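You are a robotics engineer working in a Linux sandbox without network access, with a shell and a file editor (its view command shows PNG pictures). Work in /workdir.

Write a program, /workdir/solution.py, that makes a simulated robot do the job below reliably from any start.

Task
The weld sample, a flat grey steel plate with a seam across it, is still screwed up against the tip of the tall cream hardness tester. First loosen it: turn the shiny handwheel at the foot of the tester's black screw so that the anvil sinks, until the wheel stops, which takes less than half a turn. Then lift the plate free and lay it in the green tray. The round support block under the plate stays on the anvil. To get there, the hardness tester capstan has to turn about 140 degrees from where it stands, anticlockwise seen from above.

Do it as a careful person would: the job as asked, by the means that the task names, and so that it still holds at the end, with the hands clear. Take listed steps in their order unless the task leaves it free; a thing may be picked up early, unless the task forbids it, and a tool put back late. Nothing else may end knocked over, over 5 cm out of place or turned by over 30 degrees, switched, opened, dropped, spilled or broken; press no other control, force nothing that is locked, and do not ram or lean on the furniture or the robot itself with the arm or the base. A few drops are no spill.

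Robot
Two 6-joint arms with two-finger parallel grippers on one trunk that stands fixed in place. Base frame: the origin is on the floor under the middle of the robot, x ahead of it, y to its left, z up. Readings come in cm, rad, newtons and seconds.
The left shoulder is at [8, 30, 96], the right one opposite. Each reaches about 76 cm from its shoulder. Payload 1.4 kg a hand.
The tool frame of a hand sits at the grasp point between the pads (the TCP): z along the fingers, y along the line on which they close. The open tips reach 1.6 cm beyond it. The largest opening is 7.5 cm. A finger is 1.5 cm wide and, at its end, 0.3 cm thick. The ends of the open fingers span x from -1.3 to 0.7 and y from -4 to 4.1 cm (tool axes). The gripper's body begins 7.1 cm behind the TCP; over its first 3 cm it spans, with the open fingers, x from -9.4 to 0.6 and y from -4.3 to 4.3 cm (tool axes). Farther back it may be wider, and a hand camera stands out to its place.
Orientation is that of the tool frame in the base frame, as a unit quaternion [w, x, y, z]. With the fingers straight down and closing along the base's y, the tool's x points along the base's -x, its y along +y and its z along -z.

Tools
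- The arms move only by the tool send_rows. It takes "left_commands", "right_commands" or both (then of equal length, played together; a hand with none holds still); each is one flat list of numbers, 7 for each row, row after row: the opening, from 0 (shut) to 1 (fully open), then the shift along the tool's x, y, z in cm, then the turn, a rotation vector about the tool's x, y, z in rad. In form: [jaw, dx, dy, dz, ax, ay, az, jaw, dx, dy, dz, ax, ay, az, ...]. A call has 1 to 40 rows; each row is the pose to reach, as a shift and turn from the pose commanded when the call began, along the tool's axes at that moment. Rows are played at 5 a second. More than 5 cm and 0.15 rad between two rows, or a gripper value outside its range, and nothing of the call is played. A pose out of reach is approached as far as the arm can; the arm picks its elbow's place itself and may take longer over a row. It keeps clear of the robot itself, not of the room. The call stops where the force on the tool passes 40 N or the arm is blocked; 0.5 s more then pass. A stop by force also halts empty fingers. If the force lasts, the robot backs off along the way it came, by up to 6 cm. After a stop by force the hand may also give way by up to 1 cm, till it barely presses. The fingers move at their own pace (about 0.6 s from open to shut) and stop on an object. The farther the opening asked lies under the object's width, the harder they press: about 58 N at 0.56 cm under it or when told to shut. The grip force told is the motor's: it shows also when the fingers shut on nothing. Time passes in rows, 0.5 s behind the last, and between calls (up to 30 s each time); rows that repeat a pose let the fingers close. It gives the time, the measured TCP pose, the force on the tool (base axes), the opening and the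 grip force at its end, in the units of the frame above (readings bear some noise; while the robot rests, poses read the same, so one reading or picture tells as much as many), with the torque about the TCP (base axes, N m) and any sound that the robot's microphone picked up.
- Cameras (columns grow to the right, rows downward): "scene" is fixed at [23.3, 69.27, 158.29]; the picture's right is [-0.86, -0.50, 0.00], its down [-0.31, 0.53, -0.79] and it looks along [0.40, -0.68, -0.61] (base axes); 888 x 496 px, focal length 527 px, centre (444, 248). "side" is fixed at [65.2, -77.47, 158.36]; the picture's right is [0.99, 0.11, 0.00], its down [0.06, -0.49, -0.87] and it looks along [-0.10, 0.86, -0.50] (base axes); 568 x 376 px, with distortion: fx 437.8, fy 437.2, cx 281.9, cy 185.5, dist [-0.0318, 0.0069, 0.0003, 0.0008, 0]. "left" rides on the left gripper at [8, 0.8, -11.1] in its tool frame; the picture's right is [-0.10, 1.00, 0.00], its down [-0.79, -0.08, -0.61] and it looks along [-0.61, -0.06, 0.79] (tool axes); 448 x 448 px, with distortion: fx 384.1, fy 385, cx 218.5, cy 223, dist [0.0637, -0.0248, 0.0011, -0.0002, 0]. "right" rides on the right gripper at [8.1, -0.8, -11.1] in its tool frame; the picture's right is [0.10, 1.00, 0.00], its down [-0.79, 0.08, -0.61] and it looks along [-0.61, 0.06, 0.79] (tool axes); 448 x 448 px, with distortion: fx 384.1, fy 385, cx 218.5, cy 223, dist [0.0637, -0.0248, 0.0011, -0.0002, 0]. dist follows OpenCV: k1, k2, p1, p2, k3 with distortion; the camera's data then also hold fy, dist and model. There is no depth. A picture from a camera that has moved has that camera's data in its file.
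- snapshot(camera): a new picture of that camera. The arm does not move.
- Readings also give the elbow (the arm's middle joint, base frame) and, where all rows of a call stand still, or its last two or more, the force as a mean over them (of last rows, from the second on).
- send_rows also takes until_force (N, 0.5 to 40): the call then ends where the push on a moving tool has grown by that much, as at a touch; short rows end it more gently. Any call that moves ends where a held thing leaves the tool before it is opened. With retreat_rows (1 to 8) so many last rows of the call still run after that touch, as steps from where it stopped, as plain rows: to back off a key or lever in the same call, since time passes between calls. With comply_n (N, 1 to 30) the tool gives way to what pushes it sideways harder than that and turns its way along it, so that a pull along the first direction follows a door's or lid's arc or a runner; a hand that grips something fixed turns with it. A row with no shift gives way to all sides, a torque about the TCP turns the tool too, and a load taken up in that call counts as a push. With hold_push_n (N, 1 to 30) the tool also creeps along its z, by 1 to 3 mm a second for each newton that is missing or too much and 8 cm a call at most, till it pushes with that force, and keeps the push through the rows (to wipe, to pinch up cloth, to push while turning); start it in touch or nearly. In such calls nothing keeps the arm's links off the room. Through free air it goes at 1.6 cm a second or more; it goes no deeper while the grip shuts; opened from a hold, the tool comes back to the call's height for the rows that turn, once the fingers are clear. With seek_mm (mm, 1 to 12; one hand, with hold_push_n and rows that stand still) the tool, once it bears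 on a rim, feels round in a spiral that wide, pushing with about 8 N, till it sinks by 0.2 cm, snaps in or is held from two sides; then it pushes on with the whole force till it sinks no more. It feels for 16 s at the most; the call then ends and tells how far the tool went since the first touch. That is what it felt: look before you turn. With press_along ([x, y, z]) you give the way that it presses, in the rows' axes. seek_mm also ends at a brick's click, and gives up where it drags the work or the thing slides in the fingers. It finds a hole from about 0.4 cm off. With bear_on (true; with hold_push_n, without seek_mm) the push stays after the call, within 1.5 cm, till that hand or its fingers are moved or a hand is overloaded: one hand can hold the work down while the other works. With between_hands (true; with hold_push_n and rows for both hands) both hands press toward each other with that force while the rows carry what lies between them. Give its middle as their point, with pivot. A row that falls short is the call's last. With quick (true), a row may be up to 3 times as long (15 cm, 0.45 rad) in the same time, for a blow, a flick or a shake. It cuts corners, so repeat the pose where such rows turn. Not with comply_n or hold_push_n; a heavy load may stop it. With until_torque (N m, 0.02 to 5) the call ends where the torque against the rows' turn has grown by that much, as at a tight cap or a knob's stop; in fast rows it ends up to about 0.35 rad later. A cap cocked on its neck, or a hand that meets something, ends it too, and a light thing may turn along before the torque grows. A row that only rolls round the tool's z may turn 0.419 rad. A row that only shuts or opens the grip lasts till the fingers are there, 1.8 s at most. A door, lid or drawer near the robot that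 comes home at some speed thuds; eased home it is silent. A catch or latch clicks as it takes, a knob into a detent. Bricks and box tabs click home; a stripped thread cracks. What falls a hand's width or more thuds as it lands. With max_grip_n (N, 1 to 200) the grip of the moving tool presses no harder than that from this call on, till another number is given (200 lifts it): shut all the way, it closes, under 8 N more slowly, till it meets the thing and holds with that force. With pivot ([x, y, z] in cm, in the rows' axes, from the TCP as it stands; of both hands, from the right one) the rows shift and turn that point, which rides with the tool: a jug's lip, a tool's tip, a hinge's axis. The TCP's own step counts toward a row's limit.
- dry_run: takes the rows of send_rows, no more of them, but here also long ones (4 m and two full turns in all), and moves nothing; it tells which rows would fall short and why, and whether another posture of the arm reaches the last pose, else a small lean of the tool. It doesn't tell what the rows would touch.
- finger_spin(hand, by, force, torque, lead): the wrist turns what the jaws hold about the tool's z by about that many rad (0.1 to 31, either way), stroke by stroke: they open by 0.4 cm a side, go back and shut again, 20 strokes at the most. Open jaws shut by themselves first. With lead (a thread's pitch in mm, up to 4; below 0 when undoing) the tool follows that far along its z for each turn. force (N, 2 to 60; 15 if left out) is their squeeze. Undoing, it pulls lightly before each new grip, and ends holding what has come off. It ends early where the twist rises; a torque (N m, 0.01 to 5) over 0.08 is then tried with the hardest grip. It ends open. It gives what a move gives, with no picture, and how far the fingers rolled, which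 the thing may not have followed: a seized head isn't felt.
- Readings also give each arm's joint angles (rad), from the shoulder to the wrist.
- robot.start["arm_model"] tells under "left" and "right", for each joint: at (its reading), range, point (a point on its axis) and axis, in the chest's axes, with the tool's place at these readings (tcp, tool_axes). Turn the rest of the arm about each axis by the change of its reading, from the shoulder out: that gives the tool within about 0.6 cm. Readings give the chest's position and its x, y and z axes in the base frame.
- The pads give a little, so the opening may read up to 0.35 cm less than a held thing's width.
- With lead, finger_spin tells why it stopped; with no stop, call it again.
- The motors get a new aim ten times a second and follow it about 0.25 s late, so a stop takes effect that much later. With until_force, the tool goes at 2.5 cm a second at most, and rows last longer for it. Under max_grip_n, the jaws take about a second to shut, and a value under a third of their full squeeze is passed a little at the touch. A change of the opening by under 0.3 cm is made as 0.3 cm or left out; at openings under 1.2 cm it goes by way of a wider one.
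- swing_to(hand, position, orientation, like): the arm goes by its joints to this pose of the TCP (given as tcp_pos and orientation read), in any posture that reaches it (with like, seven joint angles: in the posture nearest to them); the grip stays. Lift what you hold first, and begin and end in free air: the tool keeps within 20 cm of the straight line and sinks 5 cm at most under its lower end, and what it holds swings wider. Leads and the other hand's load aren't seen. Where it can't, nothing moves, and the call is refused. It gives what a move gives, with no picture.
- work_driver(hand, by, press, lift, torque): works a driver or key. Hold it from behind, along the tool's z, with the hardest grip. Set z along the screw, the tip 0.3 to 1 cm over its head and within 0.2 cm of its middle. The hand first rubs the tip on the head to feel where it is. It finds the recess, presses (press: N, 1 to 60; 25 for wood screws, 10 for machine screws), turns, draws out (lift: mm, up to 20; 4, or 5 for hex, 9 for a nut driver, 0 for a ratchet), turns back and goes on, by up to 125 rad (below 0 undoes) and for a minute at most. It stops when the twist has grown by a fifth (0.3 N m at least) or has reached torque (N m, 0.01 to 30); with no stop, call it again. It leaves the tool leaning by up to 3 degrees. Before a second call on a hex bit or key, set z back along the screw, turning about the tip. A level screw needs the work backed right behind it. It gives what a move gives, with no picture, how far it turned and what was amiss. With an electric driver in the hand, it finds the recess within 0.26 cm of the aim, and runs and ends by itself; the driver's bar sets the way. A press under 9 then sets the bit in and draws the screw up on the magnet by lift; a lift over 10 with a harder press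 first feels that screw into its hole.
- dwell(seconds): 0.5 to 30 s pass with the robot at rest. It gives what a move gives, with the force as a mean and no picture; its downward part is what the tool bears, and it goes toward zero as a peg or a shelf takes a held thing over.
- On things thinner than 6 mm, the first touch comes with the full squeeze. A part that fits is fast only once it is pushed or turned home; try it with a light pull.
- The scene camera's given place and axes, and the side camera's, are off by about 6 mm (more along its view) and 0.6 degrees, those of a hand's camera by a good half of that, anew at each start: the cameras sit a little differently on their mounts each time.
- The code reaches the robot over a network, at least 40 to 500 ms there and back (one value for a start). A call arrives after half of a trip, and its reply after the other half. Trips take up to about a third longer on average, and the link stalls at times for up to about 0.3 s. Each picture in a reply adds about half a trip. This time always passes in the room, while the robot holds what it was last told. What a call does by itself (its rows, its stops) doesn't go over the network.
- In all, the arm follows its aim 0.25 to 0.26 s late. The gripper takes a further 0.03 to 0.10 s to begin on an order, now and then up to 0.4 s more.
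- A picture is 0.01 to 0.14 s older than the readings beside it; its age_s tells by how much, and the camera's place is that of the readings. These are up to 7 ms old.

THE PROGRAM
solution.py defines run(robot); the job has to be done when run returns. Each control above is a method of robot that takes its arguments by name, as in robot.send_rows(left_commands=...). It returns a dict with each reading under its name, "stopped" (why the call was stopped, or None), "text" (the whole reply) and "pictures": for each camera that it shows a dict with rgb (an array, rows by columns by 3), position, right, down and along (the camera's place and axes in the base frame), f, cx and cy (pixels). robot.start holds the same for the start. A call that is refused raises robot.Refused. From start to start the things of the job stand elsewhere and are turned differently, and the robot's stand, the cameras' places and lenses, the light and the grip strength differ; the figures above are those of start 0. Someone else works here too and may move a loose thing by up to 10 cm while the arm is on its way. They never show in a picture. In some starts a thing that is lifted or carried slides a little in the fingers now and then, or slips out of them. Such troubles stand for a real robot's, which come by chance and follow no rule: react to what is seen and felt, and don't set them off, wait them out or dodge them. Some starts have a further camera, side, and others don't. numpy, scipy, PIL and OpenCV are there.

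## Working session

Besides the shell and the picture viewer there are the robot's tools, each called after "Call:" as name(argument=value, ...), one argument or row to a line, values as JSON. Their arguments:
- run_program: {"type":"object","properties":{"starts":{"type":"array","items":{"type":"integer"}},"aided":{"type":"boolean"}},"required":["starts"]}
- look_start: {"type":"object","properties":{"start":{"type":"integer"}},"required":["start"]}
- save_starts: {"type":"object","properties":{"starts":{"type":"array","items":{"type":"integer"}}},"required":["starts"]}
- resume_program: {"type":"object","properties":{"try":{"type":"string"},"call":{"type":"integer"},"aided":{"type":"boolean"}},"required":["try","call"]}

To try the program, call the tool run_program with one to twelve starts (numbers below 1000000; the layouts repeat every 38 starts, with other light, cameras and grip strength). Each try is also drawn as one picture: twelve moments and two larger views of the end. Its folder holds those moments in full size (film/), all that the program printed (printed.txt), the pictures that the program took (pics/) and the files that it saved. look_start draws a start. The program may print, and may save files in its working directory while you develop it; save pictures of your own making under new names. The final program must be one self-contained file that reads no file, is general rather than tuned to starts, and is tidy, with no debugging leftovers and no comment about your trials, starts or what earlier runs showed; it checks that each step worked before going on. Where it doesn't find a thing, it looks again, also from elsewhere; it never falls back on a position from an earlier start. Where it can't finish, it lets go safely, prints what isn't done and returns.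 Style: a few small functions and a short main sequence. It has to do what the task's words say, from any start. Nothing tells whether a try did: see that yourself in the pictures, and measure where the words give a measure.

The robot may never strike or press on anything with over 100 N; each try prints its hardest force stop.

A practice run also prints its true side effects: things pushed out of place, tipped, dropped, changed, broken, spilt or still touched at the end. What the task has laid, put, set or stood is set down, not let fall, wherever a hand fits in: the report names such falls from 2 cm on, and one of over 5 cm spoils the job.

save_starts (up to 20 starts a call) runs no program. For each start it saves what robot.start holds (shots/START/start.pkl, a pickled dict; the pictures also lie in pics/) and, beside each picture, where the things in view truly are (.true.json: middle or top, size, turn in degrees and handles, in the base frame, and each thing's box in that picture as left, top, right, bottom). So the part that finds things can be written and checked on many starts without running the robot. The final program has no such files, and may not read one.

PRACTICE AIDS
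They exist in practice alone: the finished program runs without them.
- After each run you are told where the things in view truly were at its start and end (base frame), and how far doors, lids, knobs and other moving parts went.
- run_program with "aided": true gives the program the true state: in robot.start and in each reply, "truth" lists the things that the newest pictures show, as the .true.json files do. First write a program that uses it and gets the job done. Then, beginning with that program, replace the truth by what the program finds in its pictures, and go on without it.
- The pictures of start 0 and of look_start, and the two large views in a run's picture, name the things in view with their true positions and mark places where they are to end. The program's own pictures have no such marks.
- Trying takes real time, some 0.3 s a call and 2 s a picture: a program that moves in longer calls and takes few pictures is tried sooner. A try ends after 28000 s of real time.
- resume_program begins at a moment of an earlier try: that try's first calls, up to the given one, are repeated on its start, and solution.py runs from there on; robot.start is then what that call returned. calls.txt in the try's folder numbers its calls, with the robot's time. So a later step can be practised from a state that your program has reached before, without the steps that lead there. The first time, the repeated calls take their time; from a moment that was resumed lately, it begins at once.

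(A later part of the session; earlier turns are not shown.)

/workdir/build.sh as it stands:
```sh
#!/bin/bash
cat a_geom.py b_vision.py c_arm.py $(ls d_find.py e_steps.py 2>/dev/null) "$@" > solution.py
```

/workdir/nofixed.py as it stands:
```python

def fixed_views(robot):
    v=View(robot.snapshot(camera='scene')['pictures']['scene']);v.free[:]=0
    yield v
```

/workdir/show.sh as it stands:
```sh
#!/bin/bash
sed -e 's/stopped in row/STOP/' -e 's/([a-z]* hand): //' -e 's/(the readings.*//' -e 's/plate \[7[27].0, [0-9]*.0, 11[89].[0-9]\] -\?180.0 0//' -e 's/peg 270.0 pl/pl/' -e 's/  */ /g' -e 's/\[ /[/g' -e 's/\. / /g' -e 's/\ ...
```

Call:
run_program(
  starts=[22,60],
  aided=true,
)

```text
start 22: the program ran to its end; ended at 171 s after 97 calls; force stops 0; side effects: none; picture: runs/041_start22/film.png
truly, at the start (base frame, cm): hardness tester capstan middle [73.7, -38.2, 100.2], turned to 140.4 degrees (shut 0.0, open 1260.0); weld sample middle [72.1, -36.8, 119.2], turned 135.0 degrees; tested tray inside top [33.5, -54.0, 86.4], turned 134.0 degrees; hardness test block middle [45.6, -53.0, 87.5], turned -135.0 degrees; tested tray middle [33.5, -54.0, 89.0], turned 134.0 degrees; hardness test block middle [51.5, -59.0, 87.5], turned -135.0 degrees; spring plunger middle [26.1, -60.5, 87.8], turned -135.0 degrees; blue plunger pin middle [26.1, -60.5, 90.4], slid to -0.0 (shut 0.0, open 1.8); spring plunger middle [21.1, -65.4, 87.8], turned -135.0 degrees; red plunger pin middle [21.1, -65.4, 90.4], slid to -0.0 (shut 0.0, open 1.8); hardness tester anvil middle [73.7, -38.3, 108.3], slid to 0.39 (shut 0.0, open 3.5)
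truly, at the end (base frame, cm): hardness tester capstan middle [73.6, -38.4, 100.2], turned to -0.0 degrees (shut 0.0, open 1260.0); weld sample middle [33.4, -54.7, 87.2], turned 134.0 degrees; tested tray inside top [32.9, -54.0, 86.4], turned 136.0 degrees; tested tray middle [32.9, -54.0, 89.0], turned 136.0 degrees; hardness test block middle [45.6, -53.0, 87.5], turned -135.0 degrees; blue plunger pin middle [26.1, -60.5, 90.4], slid to -0.0 (shut 0.0, open 1.8); spring plunger middle [26.1, -60.5, 87.8], turned -135.0 degrees; hardness test block middle [51.5, -59.0, 87.5], turned -135.0 degrees; red plunger pin middle [21.1, -65.4, 90.4], slid to -0.0 (shut 0.0, open 1.8); spring plunger middle [21.1, -65.4, 87.8], turned -135.0 degrees; yellow plunger pin middle [16.2, -70.4, 90.4], slid to -0.0 (shut 0.0, open 1.8); spring tester power button middle [42.8, -75.1, 107.5], slid to -0.0 (shut 0.0, open 0.3); hardness tester anvil middle [73.7, -38.3, 107.9], slid to -0.0 (shut 0.0, open 3.5); spring plunger middle [16.2, -70.4, 87.8], turned -135.0 degrees; hardness test block middle [73.7, -38.3, 116.5], turned 135.0 degrees; spring tester zero button middle [39.9, -78.1, 107.8], slid to -0.0 (shut 0.0, open 0.3)
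truly, parts that move: hardness tester capstan turns from 0 (shut) to 1260 (open) degrees: 140.4 at the start, -0 to 140.4 on the way, -0 at the end; blue plunger pin slides from 0 (shut) to 18 (open) mm: -0 at the start, -0 to -0 on the way, -0 at the end; red plunger pin slides from 0 (shut) to 18 (open) mm: -0 at the start, -0 to -0 on the way, -0 at the end; hardness tester anvil slides from 0 (shut) to 35 (open) mm: 3.9 at the start, -0 to 3.9 on the way, -0 at the end; yellow plunger pin slides from 0 (shut) to 18 (open) mm: -0 at the start, -0 to -0 on the way, -0 at the end; spring tester power button slides from 0 (shut) to 3 (open) mm: -0 at the start, -0 to -0 on the way, -0 at the end; spring tester zero button slides from 0 (shut) to 3 (open) mm: -0 at the start, -0 to -0 on the way, -0 at the end; hardness tester indenter slides from 0 (shut) to 6 (open) mm: -0 at the start, -0 to -0 on the way, -0 at the end

start 60: the program ran to its end; ended at 202 s after 118 calls; force stops 0; side effects: none; picture: runs/041_start60/film.png
truly, at the start (base frame, cm): hardness tester capstan middle [73.7, -38.2, 100.2], turned to 140.4 degrees (shut 0.0, open 1260.0); weld sample middle [72.1, -36.8, 119.2], turned 135.0 degrees; tested tray inside top [33.5, -54.0, 86.4], turned 134.0 degrees; hardness test block middle [45.6, -53.0, 87.5], turned -135.0 degrees; tested tray middle [33.5, -54.0, 89.0], turned 134.0 degrees; hardness test block middle [51.5, -59.0, 87.5], turned -135.0 degrees; spring plunger middle [26.1, -60.5, 87.8], turned -135.0 degrees; blue plunger pin middle [26.1, -60.5, 90.4], slid to -0.0 (shut 0.0, open 1.8); spring plunger middle [21.1, -65.4, 87.8], turned -135.0 degrees; red plunger pin middle [21.1, -65.4,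 90.4], slid to -0.0 (shut 0.0, open 1.8); hardness tester anvil middle [73.7, -38.3, 108.3], slid to 0.39 (shut 0.0, open 3.5)
truly, at the end (base frame, cm): hardness tester capstan middle [73.6, -38.4, 100.2], turned to -0.0 degrees (shut 0.0, open 1260.0); weld sample middle [32.7, -54.8, 87.2], turned 133.0 degrees; tested tray inside top [32.9, -54.4, 86.4], turned 136.0 degrees; tested tray middle [32.9, -54.4, 89.0], turned 136.0 degrees; hardness test block middle [45.6, -53.0, 87.5], turned -135.0 degrees; blue plunger pin middle [26.1, -60.5, 90.4], slid to -0.0 (shut 0.0, open 1.8); spring plunger middle [26.1, -60.5, 87.8], turned -135.0 degrees; hardness test block middle [51.5, -59.0, 87.5], turned -135.0 degrees; red plunger pin middle [21.1, -65.4, 90.4], slid to -0.0 (shut 0.0, open 1.8); spring plunger middle [21.1, -65.4, 87.8], turned -135.0 degrees; spring tester power button middle [42.8, -75.1, 107.5], slid to -0.0 (shut 0.0, open 0.3); yellow plunger pin middle [16.2, -70.4, 90.4], slid to -0.0 (shut 0.0, open 1.8); hardness tester anvil middle [73.7, -38.3, 107.9], slid to -0.0 (shut 0.0, open 3.5); spring plunger middle [16.2, -70.4, 87.8], turned -135.0 degrees; hardness test block middle [73.7, -38.3, 116.5], turned 135.0 degrees; spring tester zero button middle [39.9, -78.1, 107.8], slid to -0.0 (shut 0.0, open 0.3)
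truly, parts that move: hardness tester capstan turns from 0 (shut) to 1260 (open) degrees: 140.4 at the start, -0 to 140.4 on the way, -0 at the end; blue plunger pin slides from 0 (shut) to 18 (open) mm: -0 at the start, -0 to -0 on the way, -0 at the end; red plunger pin slides from 0 (shut) to 18 (open) mm: -0 at the start, -0 to -0 on the way, -0 at the end; hardness tester anvil slides from 0 (shut) to 35 (open) mm: 3.9 at the start, -0 to 3.9 on the way, -0 at the end; spring tester power button slides from 0 (shut) to 3 (open) mm: -0 at the start, -0 to -0 on the way, -0 at the end; yellow plunger pin slides from 0 (shut) to 18 (open) mm: -0 at the start, -0 to -0 on the way, -0 at the end; spring tester zero button slides from 0 (shut) to 3 (open) mm: -0 at the start, -0 to -0 on the way, -0 at the end; hardness tester indenter slides from 0 (shut) to 6 (open) mm: -0 at the start, -0 to -0 on the way, -0 at the end
```

```bash
cd /workdir && ./show.sh 041_start22 150
```

```text
FOUND tester [73.8 -39.5] -41 truth peg 129.6 plate [72.1, -36.8, 119.2] 135.0 0 tray [33.5, -54.0] 134.0
edge [-46 27.4] 0.51
#3 r7 [33.5 -36.4 102.6] [-20 84 -20] e [-0.1 -0.2 0.1] lag 0.5 F [0 -0 -2] w 7.51 sl 1.25 
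#4 l7 [33.7 36.1 102.7] [17 84 17] e [-0.1 0.1 0.1] lag 0.5 F [-1 -1 -3] w 7.51 sl 1.25 
#5 r9 [50.3 -33.9 112.8] [-13 37 0] e [-0.1 0.2 -0.2] lag 0.1 F [0 -1 -0] w 7.51 sl 1.13 
#6 fit 0.62 [1.1 1 -1.8] [-1.4 2.7 3.4]
 view 137 1.11
#7 r5 [55.7 -23.6 110 ] [-41 30 -0] e [0 0.1 0 ] lag 0.3 F [-10 -5 -6] w 7.51 sl 0.66 
#8 fit 0.66 [-1.8 0.3 0.3] [-1.2 -0.8 -2.9]
 view 129 1.15
PEG 129 true 129.6
#9 r5 [65.7 -30 106 ] [-26 15 -0] e [-0.1 -0.2 -0.1] lag 1.0 F [-2 0 2] w 7.51 sl 1.11 
#10 fit 0.66 [-0.1 -0.3 -0 ] [0.9 0.4 0.5]
#11 grip 4 4.01 0.1 
#12 r2 [70 -32.2 104.9] [-26 15 -0] e [-0.1 -0.2 0.1] lag 0.6 F [-11 -0 -2] w 4.01 sl 0.88 
#13 fit 0.52 [1.7 -0.4 -0 ] [2.3 1.7 0.5]
#14 r6 [74.4 -34.3 103.6] [-26 15 -0] e [-0 -0.2 0.1] lag 0.5 F [-17 -0 -3] w 4.01 sl 0.49 
#15 grip 0 1.33 5.2 
#16 r27 [69.3 -40.7 103.3] [-23 15 1] e [0.3 1.6 -0.2] lag 1.9 F [-12 5 -2] w 1.33 sl 1.03 
 truth peg 238.4 plate [72.1, -36.8, 118.9] 135.0 0 tray [33.5, -54.0] 134.0
#18 grip 4 4.05 0.2 
#19 r12 [60.9 -37.1 105.8] [-25 16 0] e [-0.1 0.1 -0.3] lag 0.6 F [9 -0 2] w 4.05 sl 1.44 
#20 grip 7.5 7.51 0.1 
#21 r6 [50.4 -34.1 113.4] [-13 36 -0] e [-0 -0.1 0.4] lag 0.5 F [-0 1 -1] w 7.51 sl 1.10 
#22 fit 0.61 [1.4 0 -0.1] [0.4 1.1 -0.8]
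 view 240 0.85
#23 r6 [55.8 -23.4 109.1] [-41 27 0] e [0.1 0.3 0.1] lag 0.3 F [1 -0 -0] w 7.51 sl 0.60 
#24 fit 0.57 [-0.8 -0.3 0.6] [-1 -1.5 0.8]
 view 239 1.17
PEG 240 true 238.8
#25 r8 [61.2 -32.2 107.6] [-52 2 -35] e [-0 -0.2 -0.1] lag 0.9 F [0 -0 4] w 7.51 sl 1.14 
#26 fit 0.58 [-0.7 0.1 -1 ] [1.2 0.3 -0.9]
#27 grip 1.5 1.53 0.0 
#28 r3 [64.7 -36.6 103.7] [-52 2 -35] e [0.1 -0.2 0.1] lag 0.4 F [-11 -1 -0] w 1.53 sl 1.08 
#29 fit 0.59 [1.4 -0.1 0.6] [-0.1 0.1 4.6]
#31 r14 [67.7 -40.9 103.4] [-49 2 -36] e [-0.1 0.3 0 ] lag 0.8 F [5 3 0] w 1.53 sl 0.96 
#32 r7 [68.1 -41.4 103.2] [-47 3 -36] e [-1.5 2 -0.2] lag 0.0 F [4 1 0] w 1.53 sl 0.98 STOP 4 (right): the force on the tool changed by as much as was
#33 r13 [61.2 -34.2 106.4] [-46 2 -36] e [-0 -0 -0.2] lag 0.5 F [10 3 1] w 1.53 sl 1.32 
#34 grip 7.5 7.51 0.1 
#35 r10 [50.3 -34.3 113.4] [-13 37 0] e [-0.1 -0.3 0.4] lag 0.5 F [0 1 -2] w 7.51 sl 1.12 
#36 fit 0.62 [0.5 0.2 0.2] [-0.4 -0.2 0.7]
 view 267 1.15
#37 r5 [55.6 -23.7 110.4] [-41 30 0] e [-0.1 0 0.4] lag 0.6 F [-7 -4 -5] w 7.51 sl 0.67 
#38 fit 0.65 [-0.3 -0.2 0.4] [-1.2 -0.2 -0.7]
 view 258 1.38
PEG 267 true 270.0
FOUND tray [33.5 -55 ] -47 truth plate [72.1, -36.8, 118.8] 135.0 0 tray [33.5, -54.0] 134.0
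PLAN 1 right 60 [59.8 -22.2] -31
#40 r8 [62.7 -28.4 119 ] [-46 -12 -0] e [0 -0.3 0.2] lag 0.3 F [-8 -3 -3] w 7.51 sl 1.07 
#41 fit 0.66 [-0 -0.6 -0.8] [1.7 0.7 -0.2]
 ~ -4 4 ~ 0 1#44 fit 0.71 [-0.1 0.6 -0.1] [0.3 0.3 0.1]
 ~ -2 3 ~ -2 3 ~ -1 2 ~ -1 2 ~ 0 1 ~ -1 0 ~ 0 0 ~ 0 0 ~ 0 -1#54 r3 [71 -36.7 118.9] [-46 -12 -0] e [0 -0 0] lag 0.9 F [-11 -1 -4] w 7.51 sl 0.47 
#55 grip 0 5.98 54.6 
#56 r40 [59.4 -21.4 88 ] [-31 -3 2] e [0.3 0.4 1.6] lag 1.7 F [-6 -2 4] w 5.98 sl 1.67 load -1.1
 truth plate [60.8, -21.2, 87.4] 151.0 6 tray [33.5, -54.0] 134.0
#58 grip 7.5 7.48 0.0 
#59 r16 [54.5 -16.3 101.5] [-30 -2 2] e [-0 -0.1 0.5] lag 0.5 F [-0 -1 -3] w 7.48 sl 1.73 
#60 r16 [33.6 -36.5 102.7] [-11 85 -11] e [0 -0.3 0.2] lag 0.3 F [-6 2 -4] w 7.48 sl 1.24 
FOUND tray [33.5 -55.1] -47 truth plate [60.8, -21.1, 86.8] 151.0 0 tray [33.5, -54.0] 134.0
PLAN 0 right 60 [60.8 -22.3] -31
#62 r11 [53.8 -18.2 104.7] [-24 56 8] e [-0.2 -0 0.5] lag 0.8 F [-9 -5 -6] w 7.48 sl 0.48 
#63 r4 [56 -19.8 96 ] [-30 60 0] e [-0.1 -0.3 0.2] lag 1.1 F [0 0 2] w 7.48 sl 0.65 
#64 fit 0.94 [-0.1 0.6 -0.9] [-2 2.1 2.1]
#65 r3 [58.8 -21.4 91.2] [-31 60 0] e [0.1 -0.4 0.5] lag 0.8 F [-5 -2 0] w 7.48 sl 0.55 
#67 fit 0.48 [6.3 1.8 0.1] [0 0.2 -1.4]
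#68 r3 [62.7 -17.4 90.6] [-31 45 1] e [0.1 0.2 0.7] lag 0.9 F [-14 -7 -2] w 7.48 sl 0.52 
#71 fit 0.75 [-0.1 -0.2 0.2] [-0.4 -0.3 -0.8]
#76 r9 [64.3 -18.9 87.8] [-32 45 0] e [-0.1 -0.2 1.7] lag 2.7 F [1 2 6] w 7.48 sl 0.49 
#77 grip 0 5.98 53.7 
#78 r40 [27.4 -49 98.2] [-47 46 0] e [-0.3 -0.1 -0 ] lag 4.5 F [4 -1 -5] w 5.98 sl 2.10 load 8.6
#79 match 0.97 [-0.4 -0 ] -0.0 truth plate [29.8, -50.6, 97.4] 134.0 3 tray [33.5, -54.0] 134.0
sight True [0.4 -0.2 0 ] [-1.5 -0.7 0.1]
#80 r24 [31.6 -53.2 87.9] [-47 44 1] e [0.2 -0.5 0.4] lag 1.4 F [0 1 4] w 5.98 sl 2.28 load -0.9
 truth plate [33.6, -54.8, 87.3] 134.0 1 tray [33.2, -54.2] 136.0
#82 grip 0 5.98 5.5 
#83 r1 [30.9 -52.8 88 ] [-46 46 0] e [-0.6 0.5 -0.8] lag 2.5 F [1 0 -7] w 5.98 sl 2.26 load 3.4
#84 r1 [31 -52.7 88.1] [-46 46 0] e [-0.5 0.6 -0.7] lag 3.1 F [0 -0 -5] w 5.98 sl 2.26 load 5.2
#85 r1 [31 -52.8 88.2] [-47 46 -0] e [-0.5 0.5 -0.7] lag 3.6 F [2 -1 -5] w 5.98 sl 2.26 load 6.2
#86 r1 [31.1 -52.8 88.2] [-46 46 0] e [-0.5 0.5 -0.6] lag 4.1 F [-2 1 -7] w 5.98 sl 2.26 load 7.3
#87 r1 [31.2 -53 88.5] [-47 45 0] e [-0.3 0.3 -0.3] lag 4.3 F [-0 0 -6] w 5.98 sl 2.26 load 7.1
#88 r1 [33.5 -55.3 91.8] [-46 37 1] e [2 -2 2.9] lag 0.0 F [3 -0 1] w 4.01 sl 2.22 STOP 1 (right): the held thing left the tool; the commanded pose is
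 truth plate [33.4, -54.7, 87.2] 134.0 0 tray [32.9, -54.0] 136.0
#90 grip 6.35 6.39 0.0 
#91 r7 [33.6 -55.1 98.2] [-46 36 1] e [0 0.1 0.2] lag 0.8 F [-0 -0 -4] w 6.39 sl 2.03 
#92 grip 7.5 7.51 0.1 
#93 r6 [27.1 -48.8 100.8] [-44 69 1] e [-0 -0.1 -0.2] lag 0.2 F [-1 0 -1] w 7.51 sl 1.61 
#94 match 0.87 [-0.6 0.3] 0.9 truth plate [33.4, -54.7, 87.2] 134.0 0 tray [32.9, -54.0] 136.0
#95 r8 [33.6 -36.1 102.3] [-12 85 -13] e [0 0.1 -0.2] lag 0.2 F [-4 -0 -2] w 7.51 sl 1.26 
 truth plate [33.4, -54.7, 87.2] 134.0 0 tray [32.9, -54.0] 136.0
 
```

View /workdir/runs/041_start22/film.png

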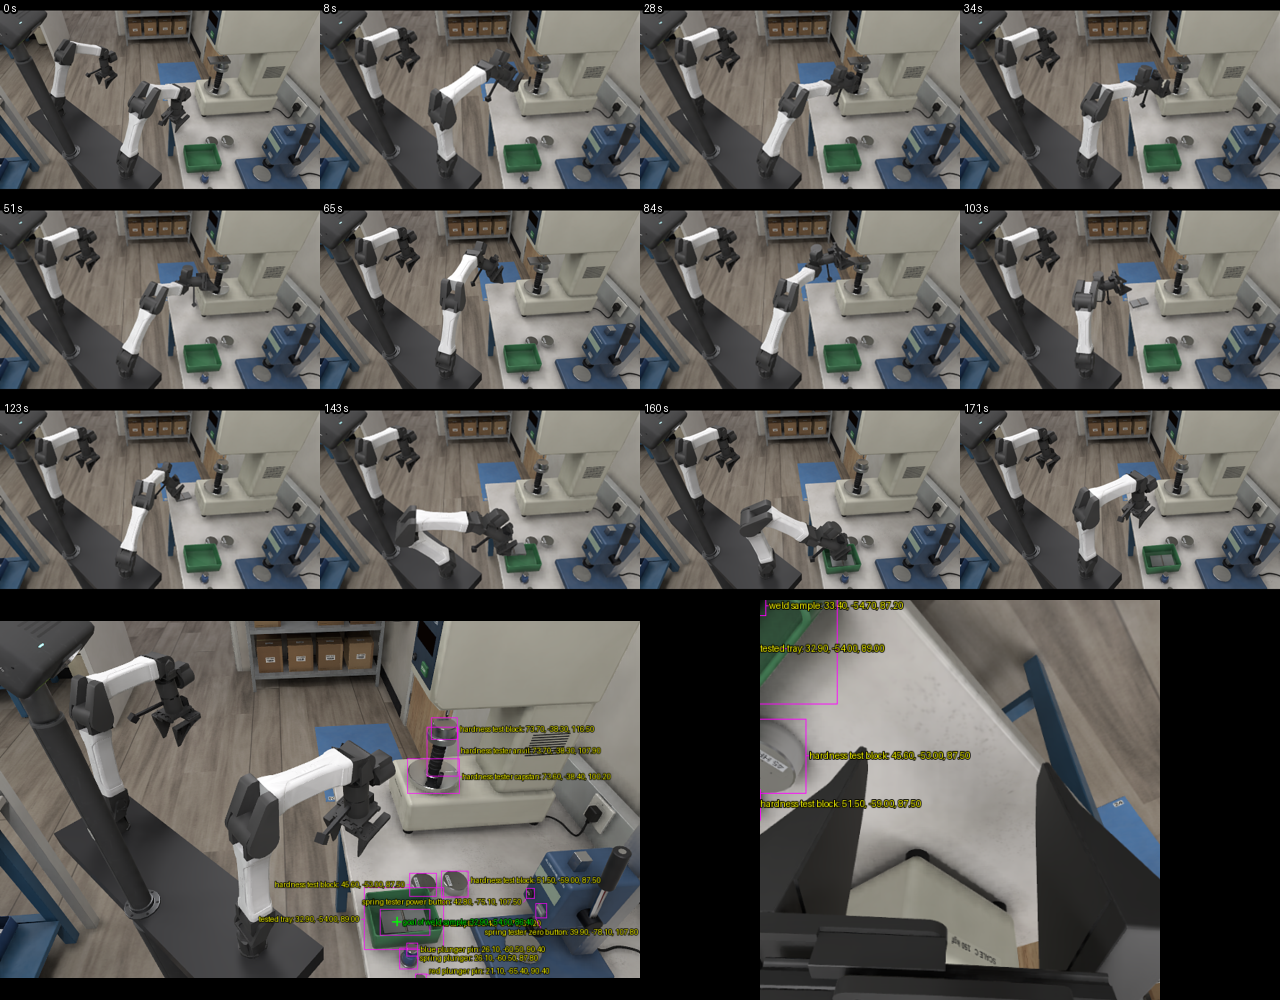

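```bash
cd /workdir && ./show.sh 041_start60 140 | grep -v "grip 7.5\|^ view" ; ./build.sh dbg.py nofixed.py
```

```text
FOUND tester [73.8 -39.5] -42 truth peg 129.6 plate [72.1, -36.8, 119.2] 135.0 0 tray [33.5, -54.0] 134.0
edge [-45 28] 0.71
#3 r7 [33.5 -36.6 103 ] [-19 84 -19] e [-0.1 -0.3 0.5] lag 0.1 F [4 -0 1] w 7.49 sl 1.24 
#4 l7 [33.9 36.4 102.8] [19 84 19] e [0.1 0.3 0.3] lag 0.4 F [1 -1 -1] w 7.49 sl 1.23 
#5 r9 [50.2 -34 113.2] [-13 37 0] e [-0.2 -0 0.2] lag 0.4 F [-1 -1 -2] w 7.49 sl 1.12 
#6 fit 0.55 [0.9 0.6 -1.9] [-1.7 2 0.1]
#7 r6 [55.8 -23.5 110 ] [-41 30 0] e [0.1 0.1 0 ] lag 0.3 F [-9 -7 -6] w 7.49 sl 0.58 
#8 fit 0.53 [0 -0.8 0.7] [-0.7 -0.1 1 ]
PEG 130 true 129.6
#9 r5 [65.6 -30.1 106 ] [-25 15 -0] e [0.2 -0.2 -0.1] lag 1.0 F [-6 -0 -0] w 7.49 sl 1.13 
#10 fit 0.58 [-0.1 -0 -0.1] [0.9 0.3 -0.8]
#11 grip 4 4.0 0.1 
#12 r2 [70 -32.4 104.7] [-25 15 0] e [0.1 -0.4 -0.1] lag 0.3 F [-13 -1 -3] w 4.0 sl 0.85 
#14 fit 0.45 [3.9 -0.1 -0.1] [1.9 2.9 -0 ]
#15 r5 [73.9 -34 103.7] [-26 15 -0] e [-0.3 -0 0.2] lag 0.9 F [-18 0 -3] w 4.0 sl 0.43 
#16 grip 0 1.28 5.2 
#17 r28 [69.4 -40.7 103.5] [-22 15 1] e [0.4 1.5 0 ] lag 2.0 F [-11 4 -2] w 1.31 sl 0.96 
 truth peg 241.2 plate [72.1, -36.8, 118.9] 135.0 0 tray [33.5, -54.0] 134.0
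#19 grip 4 4.03 0.1 
#20 r12 [61.1 -37.3 105.9] [-24 15 1] e [0.1 0.1 -0.3] lag 0.7 F [9 -1 2] w 4.03 sl 1.40 
#22 r6 [50.2 -34.1 113.2] [-13 37 -0] e [-0.2 -0.1 0.2] lag 0.6 F [-4 -0 -6] w 7.49 sl 1.07 
#23 fit 0.53 [1 0.2 -0.4] [0.1 1.2 -1.4]
#24 r6 [55.6 -23.6 108.7] [-41 27 0] e [-0.1 0.1 -0.3] lag 0.3 F [-10 -7 -6] w 7.49 sl 0.59 
#25 fit 0.52 [-0.4 -0.4 0.6] [-1 -1.8 1.7]
PEG 242 true 241.5
#26 r8 [61.2 -32.7 107.6] [-51 2 -35] e [0.1 -0.3 -0.1] lag 0.9 F [1 0 4] w 7.49 sl 1.17 
#27 fit 0.51 [-0.5 -0.1 -0.4] [2.4 2.6 -2.1]
#28 grip 1.5 1.44 0.0 
#29 r3 [64.6 -36.8 103.8] [-51 2 -35] e [-0 -0.2 0.3] lag 0.7 F [-7 0 0] w 1.44 sl 1.00 
#30 fit 0.75 [-0.4 0.2 -0.4] [-0.9 -1.1 -0.7]
#33 r14 [67.7 -41 103.5] [-48 2 -35] e [-0.3 0.3 0.1] lag 0.8 F [2 2 0] w 1.44 sl 0.91 
#34 r7 [68 -41.6 103.5] [-46 3 -36] e [-1.7 1.9 0.1] lag 0.0 F [3 0 1] w 1.44 sl 0.92 STOP 4 (right): the force on the tool changed by as mu
#35 r13 [61 -34.4 106.6] [-45 3 -36] e [-0 0 -0.4] lag 0.5 F [5 -0 -2] w 1.44 sl 1.26 
#37 r9 [50.3 -34.1 113.5] [-13 37 0] e [-0.1 -0.1 0.5] lag 0.4 F [6 1 2] w 7.49 sl 1.03 
#38 fit 0.54 [0.8 0.5 0.2] [-0.7 -1.3 1.1]
#39 r6 [56 -23.5 110.5] [-41 30 0] e [0.2 0.1 0.5] lag 0.7 F [-7 -4 -4] w 7.49 sl 0.51 
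#40 fit 0.54 [0.1 -0.4 0.5] [-1 0.1 1.1]
PEG 270 true 270.0
FOUND tray [33.6 -55.2] -45 truth plate [72.1, -36.8, 118.8] 135.0 0 tray [33.5, -54.0] 134.0
PLAN -0 right 60 [57.6 -23.4] -45
#42 r8 [62.6 -28.5 119 ] [-45 -12 -1] e [0.1 -0.3 0.1] lag 0.4 F [1 1 2] w 7.49 sl 1.09 
#43 fit 0.64 [-0.2 -0.7 -0.6] [1.9 0.7 -1.1]
 ~ -4 3#45 fit 0.61 [-0.2 0.2 -0.1] [0.3 0.3 -0.1]
 ~ 0 8 ~ -3 1 ~ 0 0 ~ -2 0 ~ -1 1 ~ -1 0 ~ -2 1 ~ -1 -2 ~ -1 0 ~ -1 0#56 grip 0 5.98 54.5 
#57 r40 [57.2 -22.7 87.3] [-45 -2 1] e [0.1 0 0.9] lag 1.1 F [-1 0 1] w 5.98 sl 1.59 load -1.5
 truth plate [58.6, -23.3, 86.9] 135.0 1 tray [33.5, -54.0] 134.0
#60 r17 [52.4 -17.8 101.2] [-45 -2 2] e [0.1 -0.1 0.2] lag 0.8 F [0 0 -2] w 7.49 sl 1.63 
#61 r17 [33.6 -36.5 102.5] [-14 84 -14] e [-0 -0.2 -0 ] lag 0.2 F [-2 1 -2] w 7.49 sl 1.26 
FOUND tray [33.5 -55.1] -46 truth plate [58.6, -23.3, 86.8] 135.0 0 tray [33.5, -54.0] 134.0
PLAN 0 right 60 [58.6 -24.2] -45
#63 r11 [52.8 -18.4 104.3] [-34 54 13] e [-0.2 0.1 0.1] lag 0.4 F [-8 -5 -6] w 7.49 sl 0.57 
#64 r4 [54.9 -20.6 96.3] [-44 59 1] e [0.1 -0.3 0.4] lag 0.7 F [-2 -0 2] w 7.49 sl 0.62 
#66 fit 0.89 [0 0.1 -0.7] [-1.7 2.4 1.2]
#67 r3 [57.2 -22.8 90.9] [-45 60 1] e [0.3 -0.3 0.2] lag 0.6 F [7 3 2] w 7.49 sl 0.57 
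#70 fit 0.07 [-3.3 -0.9 -1.5] [-0 0.1 -0.9]
#71 r8 [57.4 -22.7 97.6] [-36 54 12] e [0 -0.2 -0.4] lag 0.8 F [12 3 3] w 7.49 sl 0.64 
#73 r12 [33.6 -36.2 102.8] [-18 85 -18] e [-0 -0 0.3] lag 0.5 F [6 1 4] w 7.49 sl 1.24 
#75 r11 [19.5 -49.6 107.5] [-59 73 2] e [-0.1 0.2 0.1] lag 0.5 F [0 1 -0] w 7.49 sl 1.33 
#77 r4 [26 -44 107.7] [-37 72 0] e [0.2 -0 0.1] lag 0.2 F [-4 1 -5] w 7.49 sl 1.33 
#79 r4 [31.3 -37.6 107 ] [-17 72 0] e [0.2 -0 0.2] lag 0.5 F [-2 0 -2] w 7.49 sl 1.30 
#81 r4 [35.6 -31.8 105 ] [-4 63 -1] e [-0.1 -0.1 0.3] lag 0.4 F [2 -1 2] w 7.49 sl 1.47 
#83 r4 [43.4 -25.7 104.1] [8 60 0] e [0 0.1 0.2] lag 0.6 F [-7 -0 -5] w 7.49 sl 1.29 
#85 r5 [52.2 -19 103.9] [13 60 -1] e [0.1 0 0 ] lag 0.3 F [-10 -2 -6] w 7.49 sl 0.71 
#87 r11 [33.4 -36.4 102.6] [-21 84 -21] e [-0.2 -0.1 0.1] lag 0.4 F [7 -0 5] w 7.49 sl 1.26 
 spot plate 86 0.21 [83.6 3.2] -49
 spot plate 84 0.48 [54.3 -30.5] -46
 spot plate 82 0.61 [54 -30.3] -47
FOUND plate [54 -30.3] -47 truth plate [53.7, -29.7, 86.8] 134.0 0 tray [33.5, -54.0] 134.0
FOUND tray [33.5 -55.1] -47 truth plate [53.7, -29.7, 86.8] 134.0 0 tray [33.5, -54.0] 134.0
PLAN 0 right 60 [54 -30.3] -47
#89 r10 [48.5 -24.5 104.3] [-46 60 -0] e [0 -0 0.1] lag 0.4 F [-6 -2 -4] w 7.49 sl 0.72 
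#90 r4 [50.3 -26.7 96 ] [-46 60 0] e [0.1 -0.4 0.2] lag 1.1 F [4 2 4] w 7.49 sl 1.08 
#91 fit 0.93 [-0.4 -0.6 -0.8] [-1.5 2.7 1.7]
#92 r3 [52.2 -28.9 90.7] [-47 60 -0] e [-0.1 -0.4 0.1] lag 1.0 F [-5 0 1] w 7.49 sl 1.14 
#93 fit 0.80 [-0 0.2 -0 ] [-0.2 0.1 0 ]
#98 r9 [53.4 -29.8 88.1] [-46 60 -0] e [0.1 -0.3 1.7] lag 2.6 F [3 2 13] w 7.42 sl 1.15 
#99 grip 0 5.98 53.6 
#100 r31 [27.7 -49.3 98.6] [-47 44 -0] e [-0 -0.4 0.4] lag 4.3 F [3 -1 -5] w 5.98 sl 2.10 load 8.0
#101 match 0.96 [-0.5 0.2] -3.6 truth plate [27.9, -49.9, 97.4] 134.0 16 tray [33.5, -54.0] 134.0
sight True [-0 -0.5 -0.2] [-1.6 -0.9 1.1]
#102 r26 [33 -54.9 88.2] [-46 59 1] e [-0 -0.3 0.4] lag 1.2 F [2 -0 6] w 5.98 sl 1.85 load -1.0
 truth plate [33.1, -55.1, 87.2] 132.0 0 tray [32.9, -54.4] 136.0
#104 grip 0 6.02 5.4 
#105 r1 [32.5 -54.5 88.5] [-47 61 0] e [-0.5 0.4 -0.6] lag 2.1 F [-0 2 -9] w 6.02 sl 1.83 load 4.7
#106 r1 [32.5 -54.5 88.5] [-47 61 -0] e [-0.5 0.4 -0.6] lag 2.1 F [-1 1 -8] w 6.02 sl 1.83 load 6.1
#107 r1 [32.6 -54.6 88.8] [-47 61 1] e [-0.5 0.3 -0.3] lag 2.3 F [4 -2 -4] w 6.02 sl 1.83 load 6.3
#108 r1 [32.7 -54.6 88.8] [-47 61 0] e [-0.4 0.3 -0.3] lag 3.0 F [1 -0 -6] w 6.02 sl 1.83 load 7.6
#109 r1 [32.7 -54.7 89 ] [-47 60 0] e [-0.3 0.2 -0.1] lag 3.1 F [1 0 -6] w 6.02 sl 1.83 load 7.7
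 truth plate [32.7, -54.8, 87.2] 133.0 0 tray [33.0, -54.4] 136.0
#111 grip 6.35 6.4 0.1 
#112 r8 [34.2 -56 98.2] [-46 56 2] e [0.2 -0.2 0.2] lag 0.6 F [-0 1 -2] w 6.4 sl 1.56 
#114 r5 [27.2 -48.7 101 ] [-44 69 0] e [0.1 0.1 0 ] lag 0.5 F [2 -2 0] w 7.49 sl 1.56 
#115 match 0.87 [-0.4 0 ] 2.1 truth plate [32.7, -54.8, 87.2] 133.0 0 tray [32.9, -54.4] 136.0
#116 r8 [33.8 -36.3 102.5] [-15 84 -16] e [0.2 -0.1 0 ] lag 0.3 F [-4 0 -3] w 7.49 sl 1.24 
 truth plate [32.7, -54.8, 87.2] 133.0 0 tray [32.9, -54.4] 136.0
 
```

Call:
run_program(
  starts=[98,136,0,4],
  aided=true,
)

```text
start 98: the program ran to its end; ended at 291 s after 145 calls; force stops 0; side effects: none; picture: runs/042_start98/film.png
truly, at the start (base frame, cm): hardness tester capstan middle [73.7, -38.2, 100.2], turned to 140.4 degrees (shut 0.0, open 1260.0); weld sample middle [72.1, -36.8, 119.2], turned 135.0 degrees; tested tray inside top [33.5, -54.0, 86.4], turned 134.0 degrees; hardness test block middle [45.6, -53.0, 87.5], turned -135.0 degrees; tested tray middle [33.5, -54.0, 89.0], turned 134.0 degrees; hardness test block middle [51.5, -59.0, 87.5], turned -135.0 degrees; spring plunger middle [26.1, -60.5, 87.8], turned -135.0 degrees; blue plunger pin middle [26.1, -60.5, 90.4], slid to -0.0 (shut 0.0, open 1.8); spring plunger middle [21.1, -65.4, 87.8], turned -135.0 degrees; red plunger pin middle [21.1, -65.4, 90.4], slid to -0.0 (shut 0.0, open 1.8); hardness tester anvil middle [73.7, -38.3, 108.3], slid to 0.39 (shut 0.0, open 3.5)
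truly, at the end (base frame, cm): hardness tester capstan middle [73.6, -38.4, 100.2], turned to -0.0 degrees (shut 0.0, open 1260.0); weld sample middle [33.8, -54.9, 87.2], turned 134.0 degrees; tested tray inside top [33.3, -54.2, 86.4], turned 135.0 degrees; tested tray middle [33.3, -54.2, 89.0], turned 135.0 degrees; hardness test block middle [45.6, -53.0, 87.5], turned -135.0 degrees; blue plunger pin middle [26.1, -60.5, 90.4], slid to -0.0 (shut 0.0, open 1.8); spring plunger middle [26.1, -60.5, 87.8], turned -135.0 degrees; hardness test block middle [51.5, -59.0, 87.5], turned -135.0 degrees; red plunger pin middle [21.1, -65.4, 90.4], slid to -0.0 (shut 0.0, open 1.8); spring plunger middle [21.1, -65.4, 87.8], turned -135.0 degrees; spring tester power button middle [42.8, -75.1, 107.5], slid to -0.0 (shut 0.0, open 0.3); hardness tester anvil middle [73.7, -38.3, 107.9], slid to -0.0 (shut 0.0, open 3.5); spring tester zero button middle [39.9, -78.1, 107.8], slid to -0.0 (shut 0.0, open 0.3); hardness test block middle [73.7, -38.3, 116.5], turned 135.0 degrees; spring tester ram middle [44.0, -79.3, 108.0], slid to -0.0 (shut 0.0, open 3.0); hardness tester indenter middle [73.7, -38.3, 122.4], slid to -0.0 (shut 0.0, open 0.6)
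truly, parts that move: hardness tester capstan turns from 0 (shut) to 1260 (open) degrees: 140.4 at the start, -0 to 140.9 on the way, -0 at the end; blue plunger pin slides from 0 (shut) to 18 (open) mm: -0 at the start, -0 to -0 on the way, -0 at the end; red plunger pin slides from 0 (shut) to 18 (open) mm: -0 at the start, -0 to -0 on the way, -0 at the end; hardness tester anvil slides from 0 (shut) to 35 (open) mm: 3.9 at the start, -0 to 3.9 on the way, -0 at the end; spring tester power button slides from 0 (shut) to 3 (open) mm: -0 at the start, -0 to -0 on the way, -0 at the end; spring tester zero button slides from 0 (shut) to 3 (open) mm: -0 at the start, -0 to -0 on the way, -0 at the end; spring tester ram slides from 0 (shut) to 30 (open) mm: -0 at the start, -0 to -0 on the way, -0 at the end; spring tester lever turns from 0 (shut) to 75 (open) degrees: -0 at the start, -0 to -0 on the way, -0 at the end

start 136: the program ran to its end; ended at 266 s after 163 calls; force stops 0; side effects: none; picture: runs/042_start136/film.png
truly, at the start (base frame, cm): hardness tester capstan middle [73.7, -38.2, 100.2], turned to 140.4 degrees (shut 0.0, open 1260.0); weld sample middle [72.1, -36.8, 119.2], turned 135.0 degrees; tested tray inside top [33.5, -54.0, 86.4], turned 134.0 degrees; hardness test block middle [45.6, -53.0, 87.5], turned -135.0 degrees; tested tray middle [33.5, -54.0, 89.0], turned 134.0 degrees; hardness test block middle [51.5, -59.0, 87.5], turned -135.0 degrees; spring plunger middle [26.1, -60.5, 87.8], turned -135.0 degrees; blue plunger pin middle [26.1, -60.5, 90.4], slid to -0.0 (shut 0.0, open 1.8); spring plunger middle [21.1, -65.4, 87.8], turned -135.0 degrees; red plunger pin middle [21.1, -65.4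, 90.4], slid to -0.0 (shut 0.0, open 1.8); hardness tester anvil middle [73.7, -38.3, 108.3], slid to 0.39 (shut 0.0, open 3.5)
truly, at the end (base frame, cm): hardness tester capstan middle [73.6, -38.4, 100.2], turned to -0.0 degrees (shut 0.0, open 1260.0); weld sample middle [33.4, -54.2, 87.2], turned 134.0 degrees; tested tray inside top [33.4, -54.1, 86.4], turned 135.0 degrees; tested tray middle [33.4, -54.1, 89.0], turned 135.0 degrees; hardness test block middle [45.6, -53.0, 87.5], turned -135.0 degrees; blue plunger pin middle [26.1, -60.5, 90.4], slid to -0.0 (shut 0.0, open 1.8); spring plunger middle [26.1, -60.5, 87.8], turned -135.0 degrees; hardness test block middle [51.5, -59.0, 87.5], turned -135.0 degrees; red plunger pin middle [21.1, -65.4, 90.4], slid to -0.0 (shut 0.0, open 1.8); spring plunger middle [21.1, -65.4, 87.8], turned -135.0 degrees; yellow plunger pin middle [16.2, -70.4, 90.4], slid to -0.0 (shut 0.0, open 1.8); spring tester power button middle [42.8, -75.1, 107.5], slid to -0.0 (shut 0.0, open 0.3); hardness tester anvil middle [73.7, -38.3, 107.9], slid to -0.0 (shut 0.0, open 3.5); spring plunger middle [16.2, -70.4, 87.8], turned -135.0 degrees; hardness test block middle [73.7, -38.3, 116.5], turned 135.0 degrees; spring tester zero button middle [39.9, -78.1, 107.8], slid to -0.0 (shut 0.0, open 0.3)
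truly, parts that move: hardness tester capstan turns from 0 (shut) to 1260 (open) degrees: 140.4 at the start, -0 to 140.4 on the way, -0 at the end; blue plunger pin slides from 0 (shut) to 18 (open) mm: -0 at the start, -0 to -0 on the way, -0 at the end; red plunger pin slides from 0 (shut) to 18 (open) mm: -0 at the start, -0 to -0 on the way, -0 at the end; hardness tester anvil slides from 0 (shut) to 35 (open) mm: 3.9 at the start, -0 to 3.9 on the way, -0 at the end; yellow plunger pin slides from 0 (shut) to 18 (open) mm: -0 at the start, -0 to -0 on the way, -0 at the end; spring tester power button slides from 0 (shut) to 3 (open) mm: -0 at the start, -0 to -0 on the way, -0 at the end; spring tester zero button slides from 0 (shut) to 3 (open) mm: -0 at the start, -0 to -0 on the way, -0 at the end; spring tester ram slides from 0 (shut) to 30 (open) mm: -0 at the start, -0 to -0 on the way, -0 at the end

start 0: the program ran to its end; ended at 234 s after 133 calls; force stops 1, the hardest at 40 N; side effects: none; picture: runs/042_start0/film.png
truly, at the start (base frame, cm): hardness tester capstan middle [79.1, 20.1, 100.2], turned to 140.4 degrees (shut 0.0, open 1260.0); weld sample middle [77.0, 20.0, 119.2], turned -180.0 degrees; tested tray inside top [59.8, -6.0, 86.4], turned -23.0 degrees; spring plunger middle [65.8, -33.0, 87.8], turned -90.0 degrees; yellow plunger pin middle [65.8, -33.0, 90.4], slid to -0.0 (shut 0.0, open 1.8); spring plunger middle [65.8, -26.0, 87.8], turned -90.0 degrees; red plunger pin middle [65.8, -26.0, 90.4], slid to -0.0 (shut 0.0, open 1.8); spring plunger middle [65.8, -19.0, 87.8], turned -90.0 degrees; blue plunger pin middle [65.8, -19.0, 90.4], slid to -0.0 (shut 0.0, open 1.8); tested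 tray middle [59.8, -6.0, 89.0], turned -23.0 degrees; rubber test block middle [61.2, -57.0, 87.2], turned -90.0 degrees; rubber test block middle [61.2, -64.5, 87.2], turned -90.0 degrees; hardness tester anvil middle [79.2, 20.0, 108.3], slid to 0.39 (shut 0.0, open 3.5)
truly, at the end (base frame, cm): hardness tester capstan middle [79.2, 19.9, 100.2], turned to -0.0 degrees (shut 0.0, open 1260.0); weld sample middle [60.4, -6.5, 87.2], turned 155.0 degrees; tested tray inside top [59.8, -6.1, 86.4], turned -23.0 degrees; yellow plunger pin middle [65.8, -33.0, 90.4], slid to -0.0 (shut 0.0, open 1.8); spring plunger middle [65.8, -33.0, 87.8], turned -90.0 degrees; red plunger pin middle [65.8, -26.0, 90.4], slid to -0.0 (shut 0.0, open 1.8); spring plunger middle [65.8, -26.0, 87.8], turned -90.0 degrees; rubber test block middle [61.2, -57.0, 87.2], turned -90.0 degrees; blue plunger pin middle [65.8, -19.0, 90.4], slid to -0.0 (shut 0.0, open 1.8); spring plunger middle [65.8, -19.0, 87.8], turned -90.0 degrees; rubber test block middle [61.2, -64.5, 87.2], turned -90.0 degrees; tested tray middle [59.8, -6.1, 89.0], turned -23.0 degrees
truly, parts that move: hardness tester capstan turns from 0 (shut) to 1260 (open) degrees: 140.4 at the start, -0 to 140.4 on the way, -0 at the end; yellow plunger pin slides from 0 (shut) to 18 (open) mm: -0 at the start, -0 to -0 on the way, -0 at the end; red plunger pin slides from 0 (shut) to 18 (open) mm: -0 at the start, -0 to -0 on the way, -0 at the end; blue plunger pin slides from 0 (shut) to 18 (open) mm: -0 at the start, -0 to -0 on the way, -0 at the end; hardness tester anvil slides from 0 (shut) to 35 (open) mm: 3.9 at the start, -0 to 3.9 on the way, -0 at the end; hardness tester power button slides from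 0 (shut) to 3 (open) mm: -0 at the start, -0 to -0 on the way, -0 at the end; spring tester power button slides from 0 (shut) to 3 (open) mm: -0 at the start, -0 to -0 on the way, -0 at the end; spring tester zero button slides from 0 (shut) to 3 (open) mm: -0 at the start, -0 to -0 on the way, -0 at the end

start 4: the program ran to its end; ended at 317 s after 155 calls; force stops 0; side effects: none; picture: runs/042_start4/film.png
truly, at the start (base frame, cm): hardness tester capstan middle [74.1, 5.1, 100.2], turned to 140.4 degrees (shut 0.0, open 1260.0); weld sample middle [72.0, 5.0, 119.2], turned -180.0 degrees; tested tray inside top [51.9, -28.0, 86.4], turned -78.0 degrees; tested tray middle [51.9, -28.0, 89.0], turned -78.0 degrees; spring plunger middle [56.2, -47.4, 87.8], turned -90.0 degrees; blue plunger pin middle [56.2, -47.4, 90.4], slid to -0.0 (shut 0.0, open 1.8); hardness test block middle [64.7, -28.4, 87.5], turned -90.0 degrees; spring plunger middle [56.2, -54.4, 87.8], turned -90.0 degrees; red plunger pin middle [56.2, -54.4, 90.4], slid to -0.0 (shut 0.0, open 1.8); spring plunger middle [56.2, -61.4, 87.8], turned -90.0 degrees; yellow plunger pin middle [56.2, -61.4, 90.4], slid to -0.0 (shut 0.0, open 1.8); hardness test block middle [73.2, -28.4, 87.5], turned -90.0 degrees
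truly, at the end (base frame, cm): hardness tester capstan middle [74.2, 4.9, 100.2], turned to -0.0 degrees (shut 0.0, open 1260.0); weld sample middle [51.3, -27.9, 87.2], turned 100.0 degrees; tested tray inside top [51.9, -28.0, 86.4], turned -78.0 degrees; tested tray middle [51.9, -28.0, 89.0], turned -78.0 degrees; blue plunger pin middle [56.2, -47.4, 90.4], slid to -0.0 (shut 0.0, open 1.8); spring plunger middle [56.2, -47.4, 87.8], turned -90.0 degrees; red plunger pin middle [56.2, -54.4, 90.4], slid to -0.0 (shut 0.0, open 1.8); spring plunger middle [56.2, -54.4, 87.8], turned -90.0 degrees; yellow plunger pin middle [56.2, -61.4, 90.4], slid to -0.0 (shut 0.0, open 1.8); spring plunger middle [56.2, -61.4, 87.8], turned -90.0 degrees; hardness test block middle [64.7, -28.4, 87.5], turned -90.0 degrees
truly, parts that move: hardness tester capstan turns from 0 (shut) to 1260 (open) degrees: 140.4 at the start, -0 to 140.4 on the way, -0 at the end; blue plunger pin slides from 0 (shut) to 18 (open) mm: -0 at the start, -0 to -0 on the way, -0 at the end; red plunger pin slides from 0 (shut) to 18 (open) mm: -0 at the start, -0 to -0 on the way, -0 at the end; yellow plunger pin slides from 0 (shut) to 18 (open) mm: -0 at the start, -0 to -0 on the way, -0 at the end; hardness tester anvil slides from 0 (shut) to 35 (open) mm: 3.9 at the start, -0 to 3.9 on the way, -0 at the end; hardness tester power button slides from 0 (shut) to 3 (open) mm: -0 at the start, -0 to -0 on the way, -0 at the end; spring tester power button slides from 0 (shut) to 3 (open) mm: -0 at the start, -0 to -0 on the way, -0 at the end; spring tester zero button slides from 0 (shut) to 3 (open) mm: -0 at the start, -0 to -0 on the way, -0 at the end
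```

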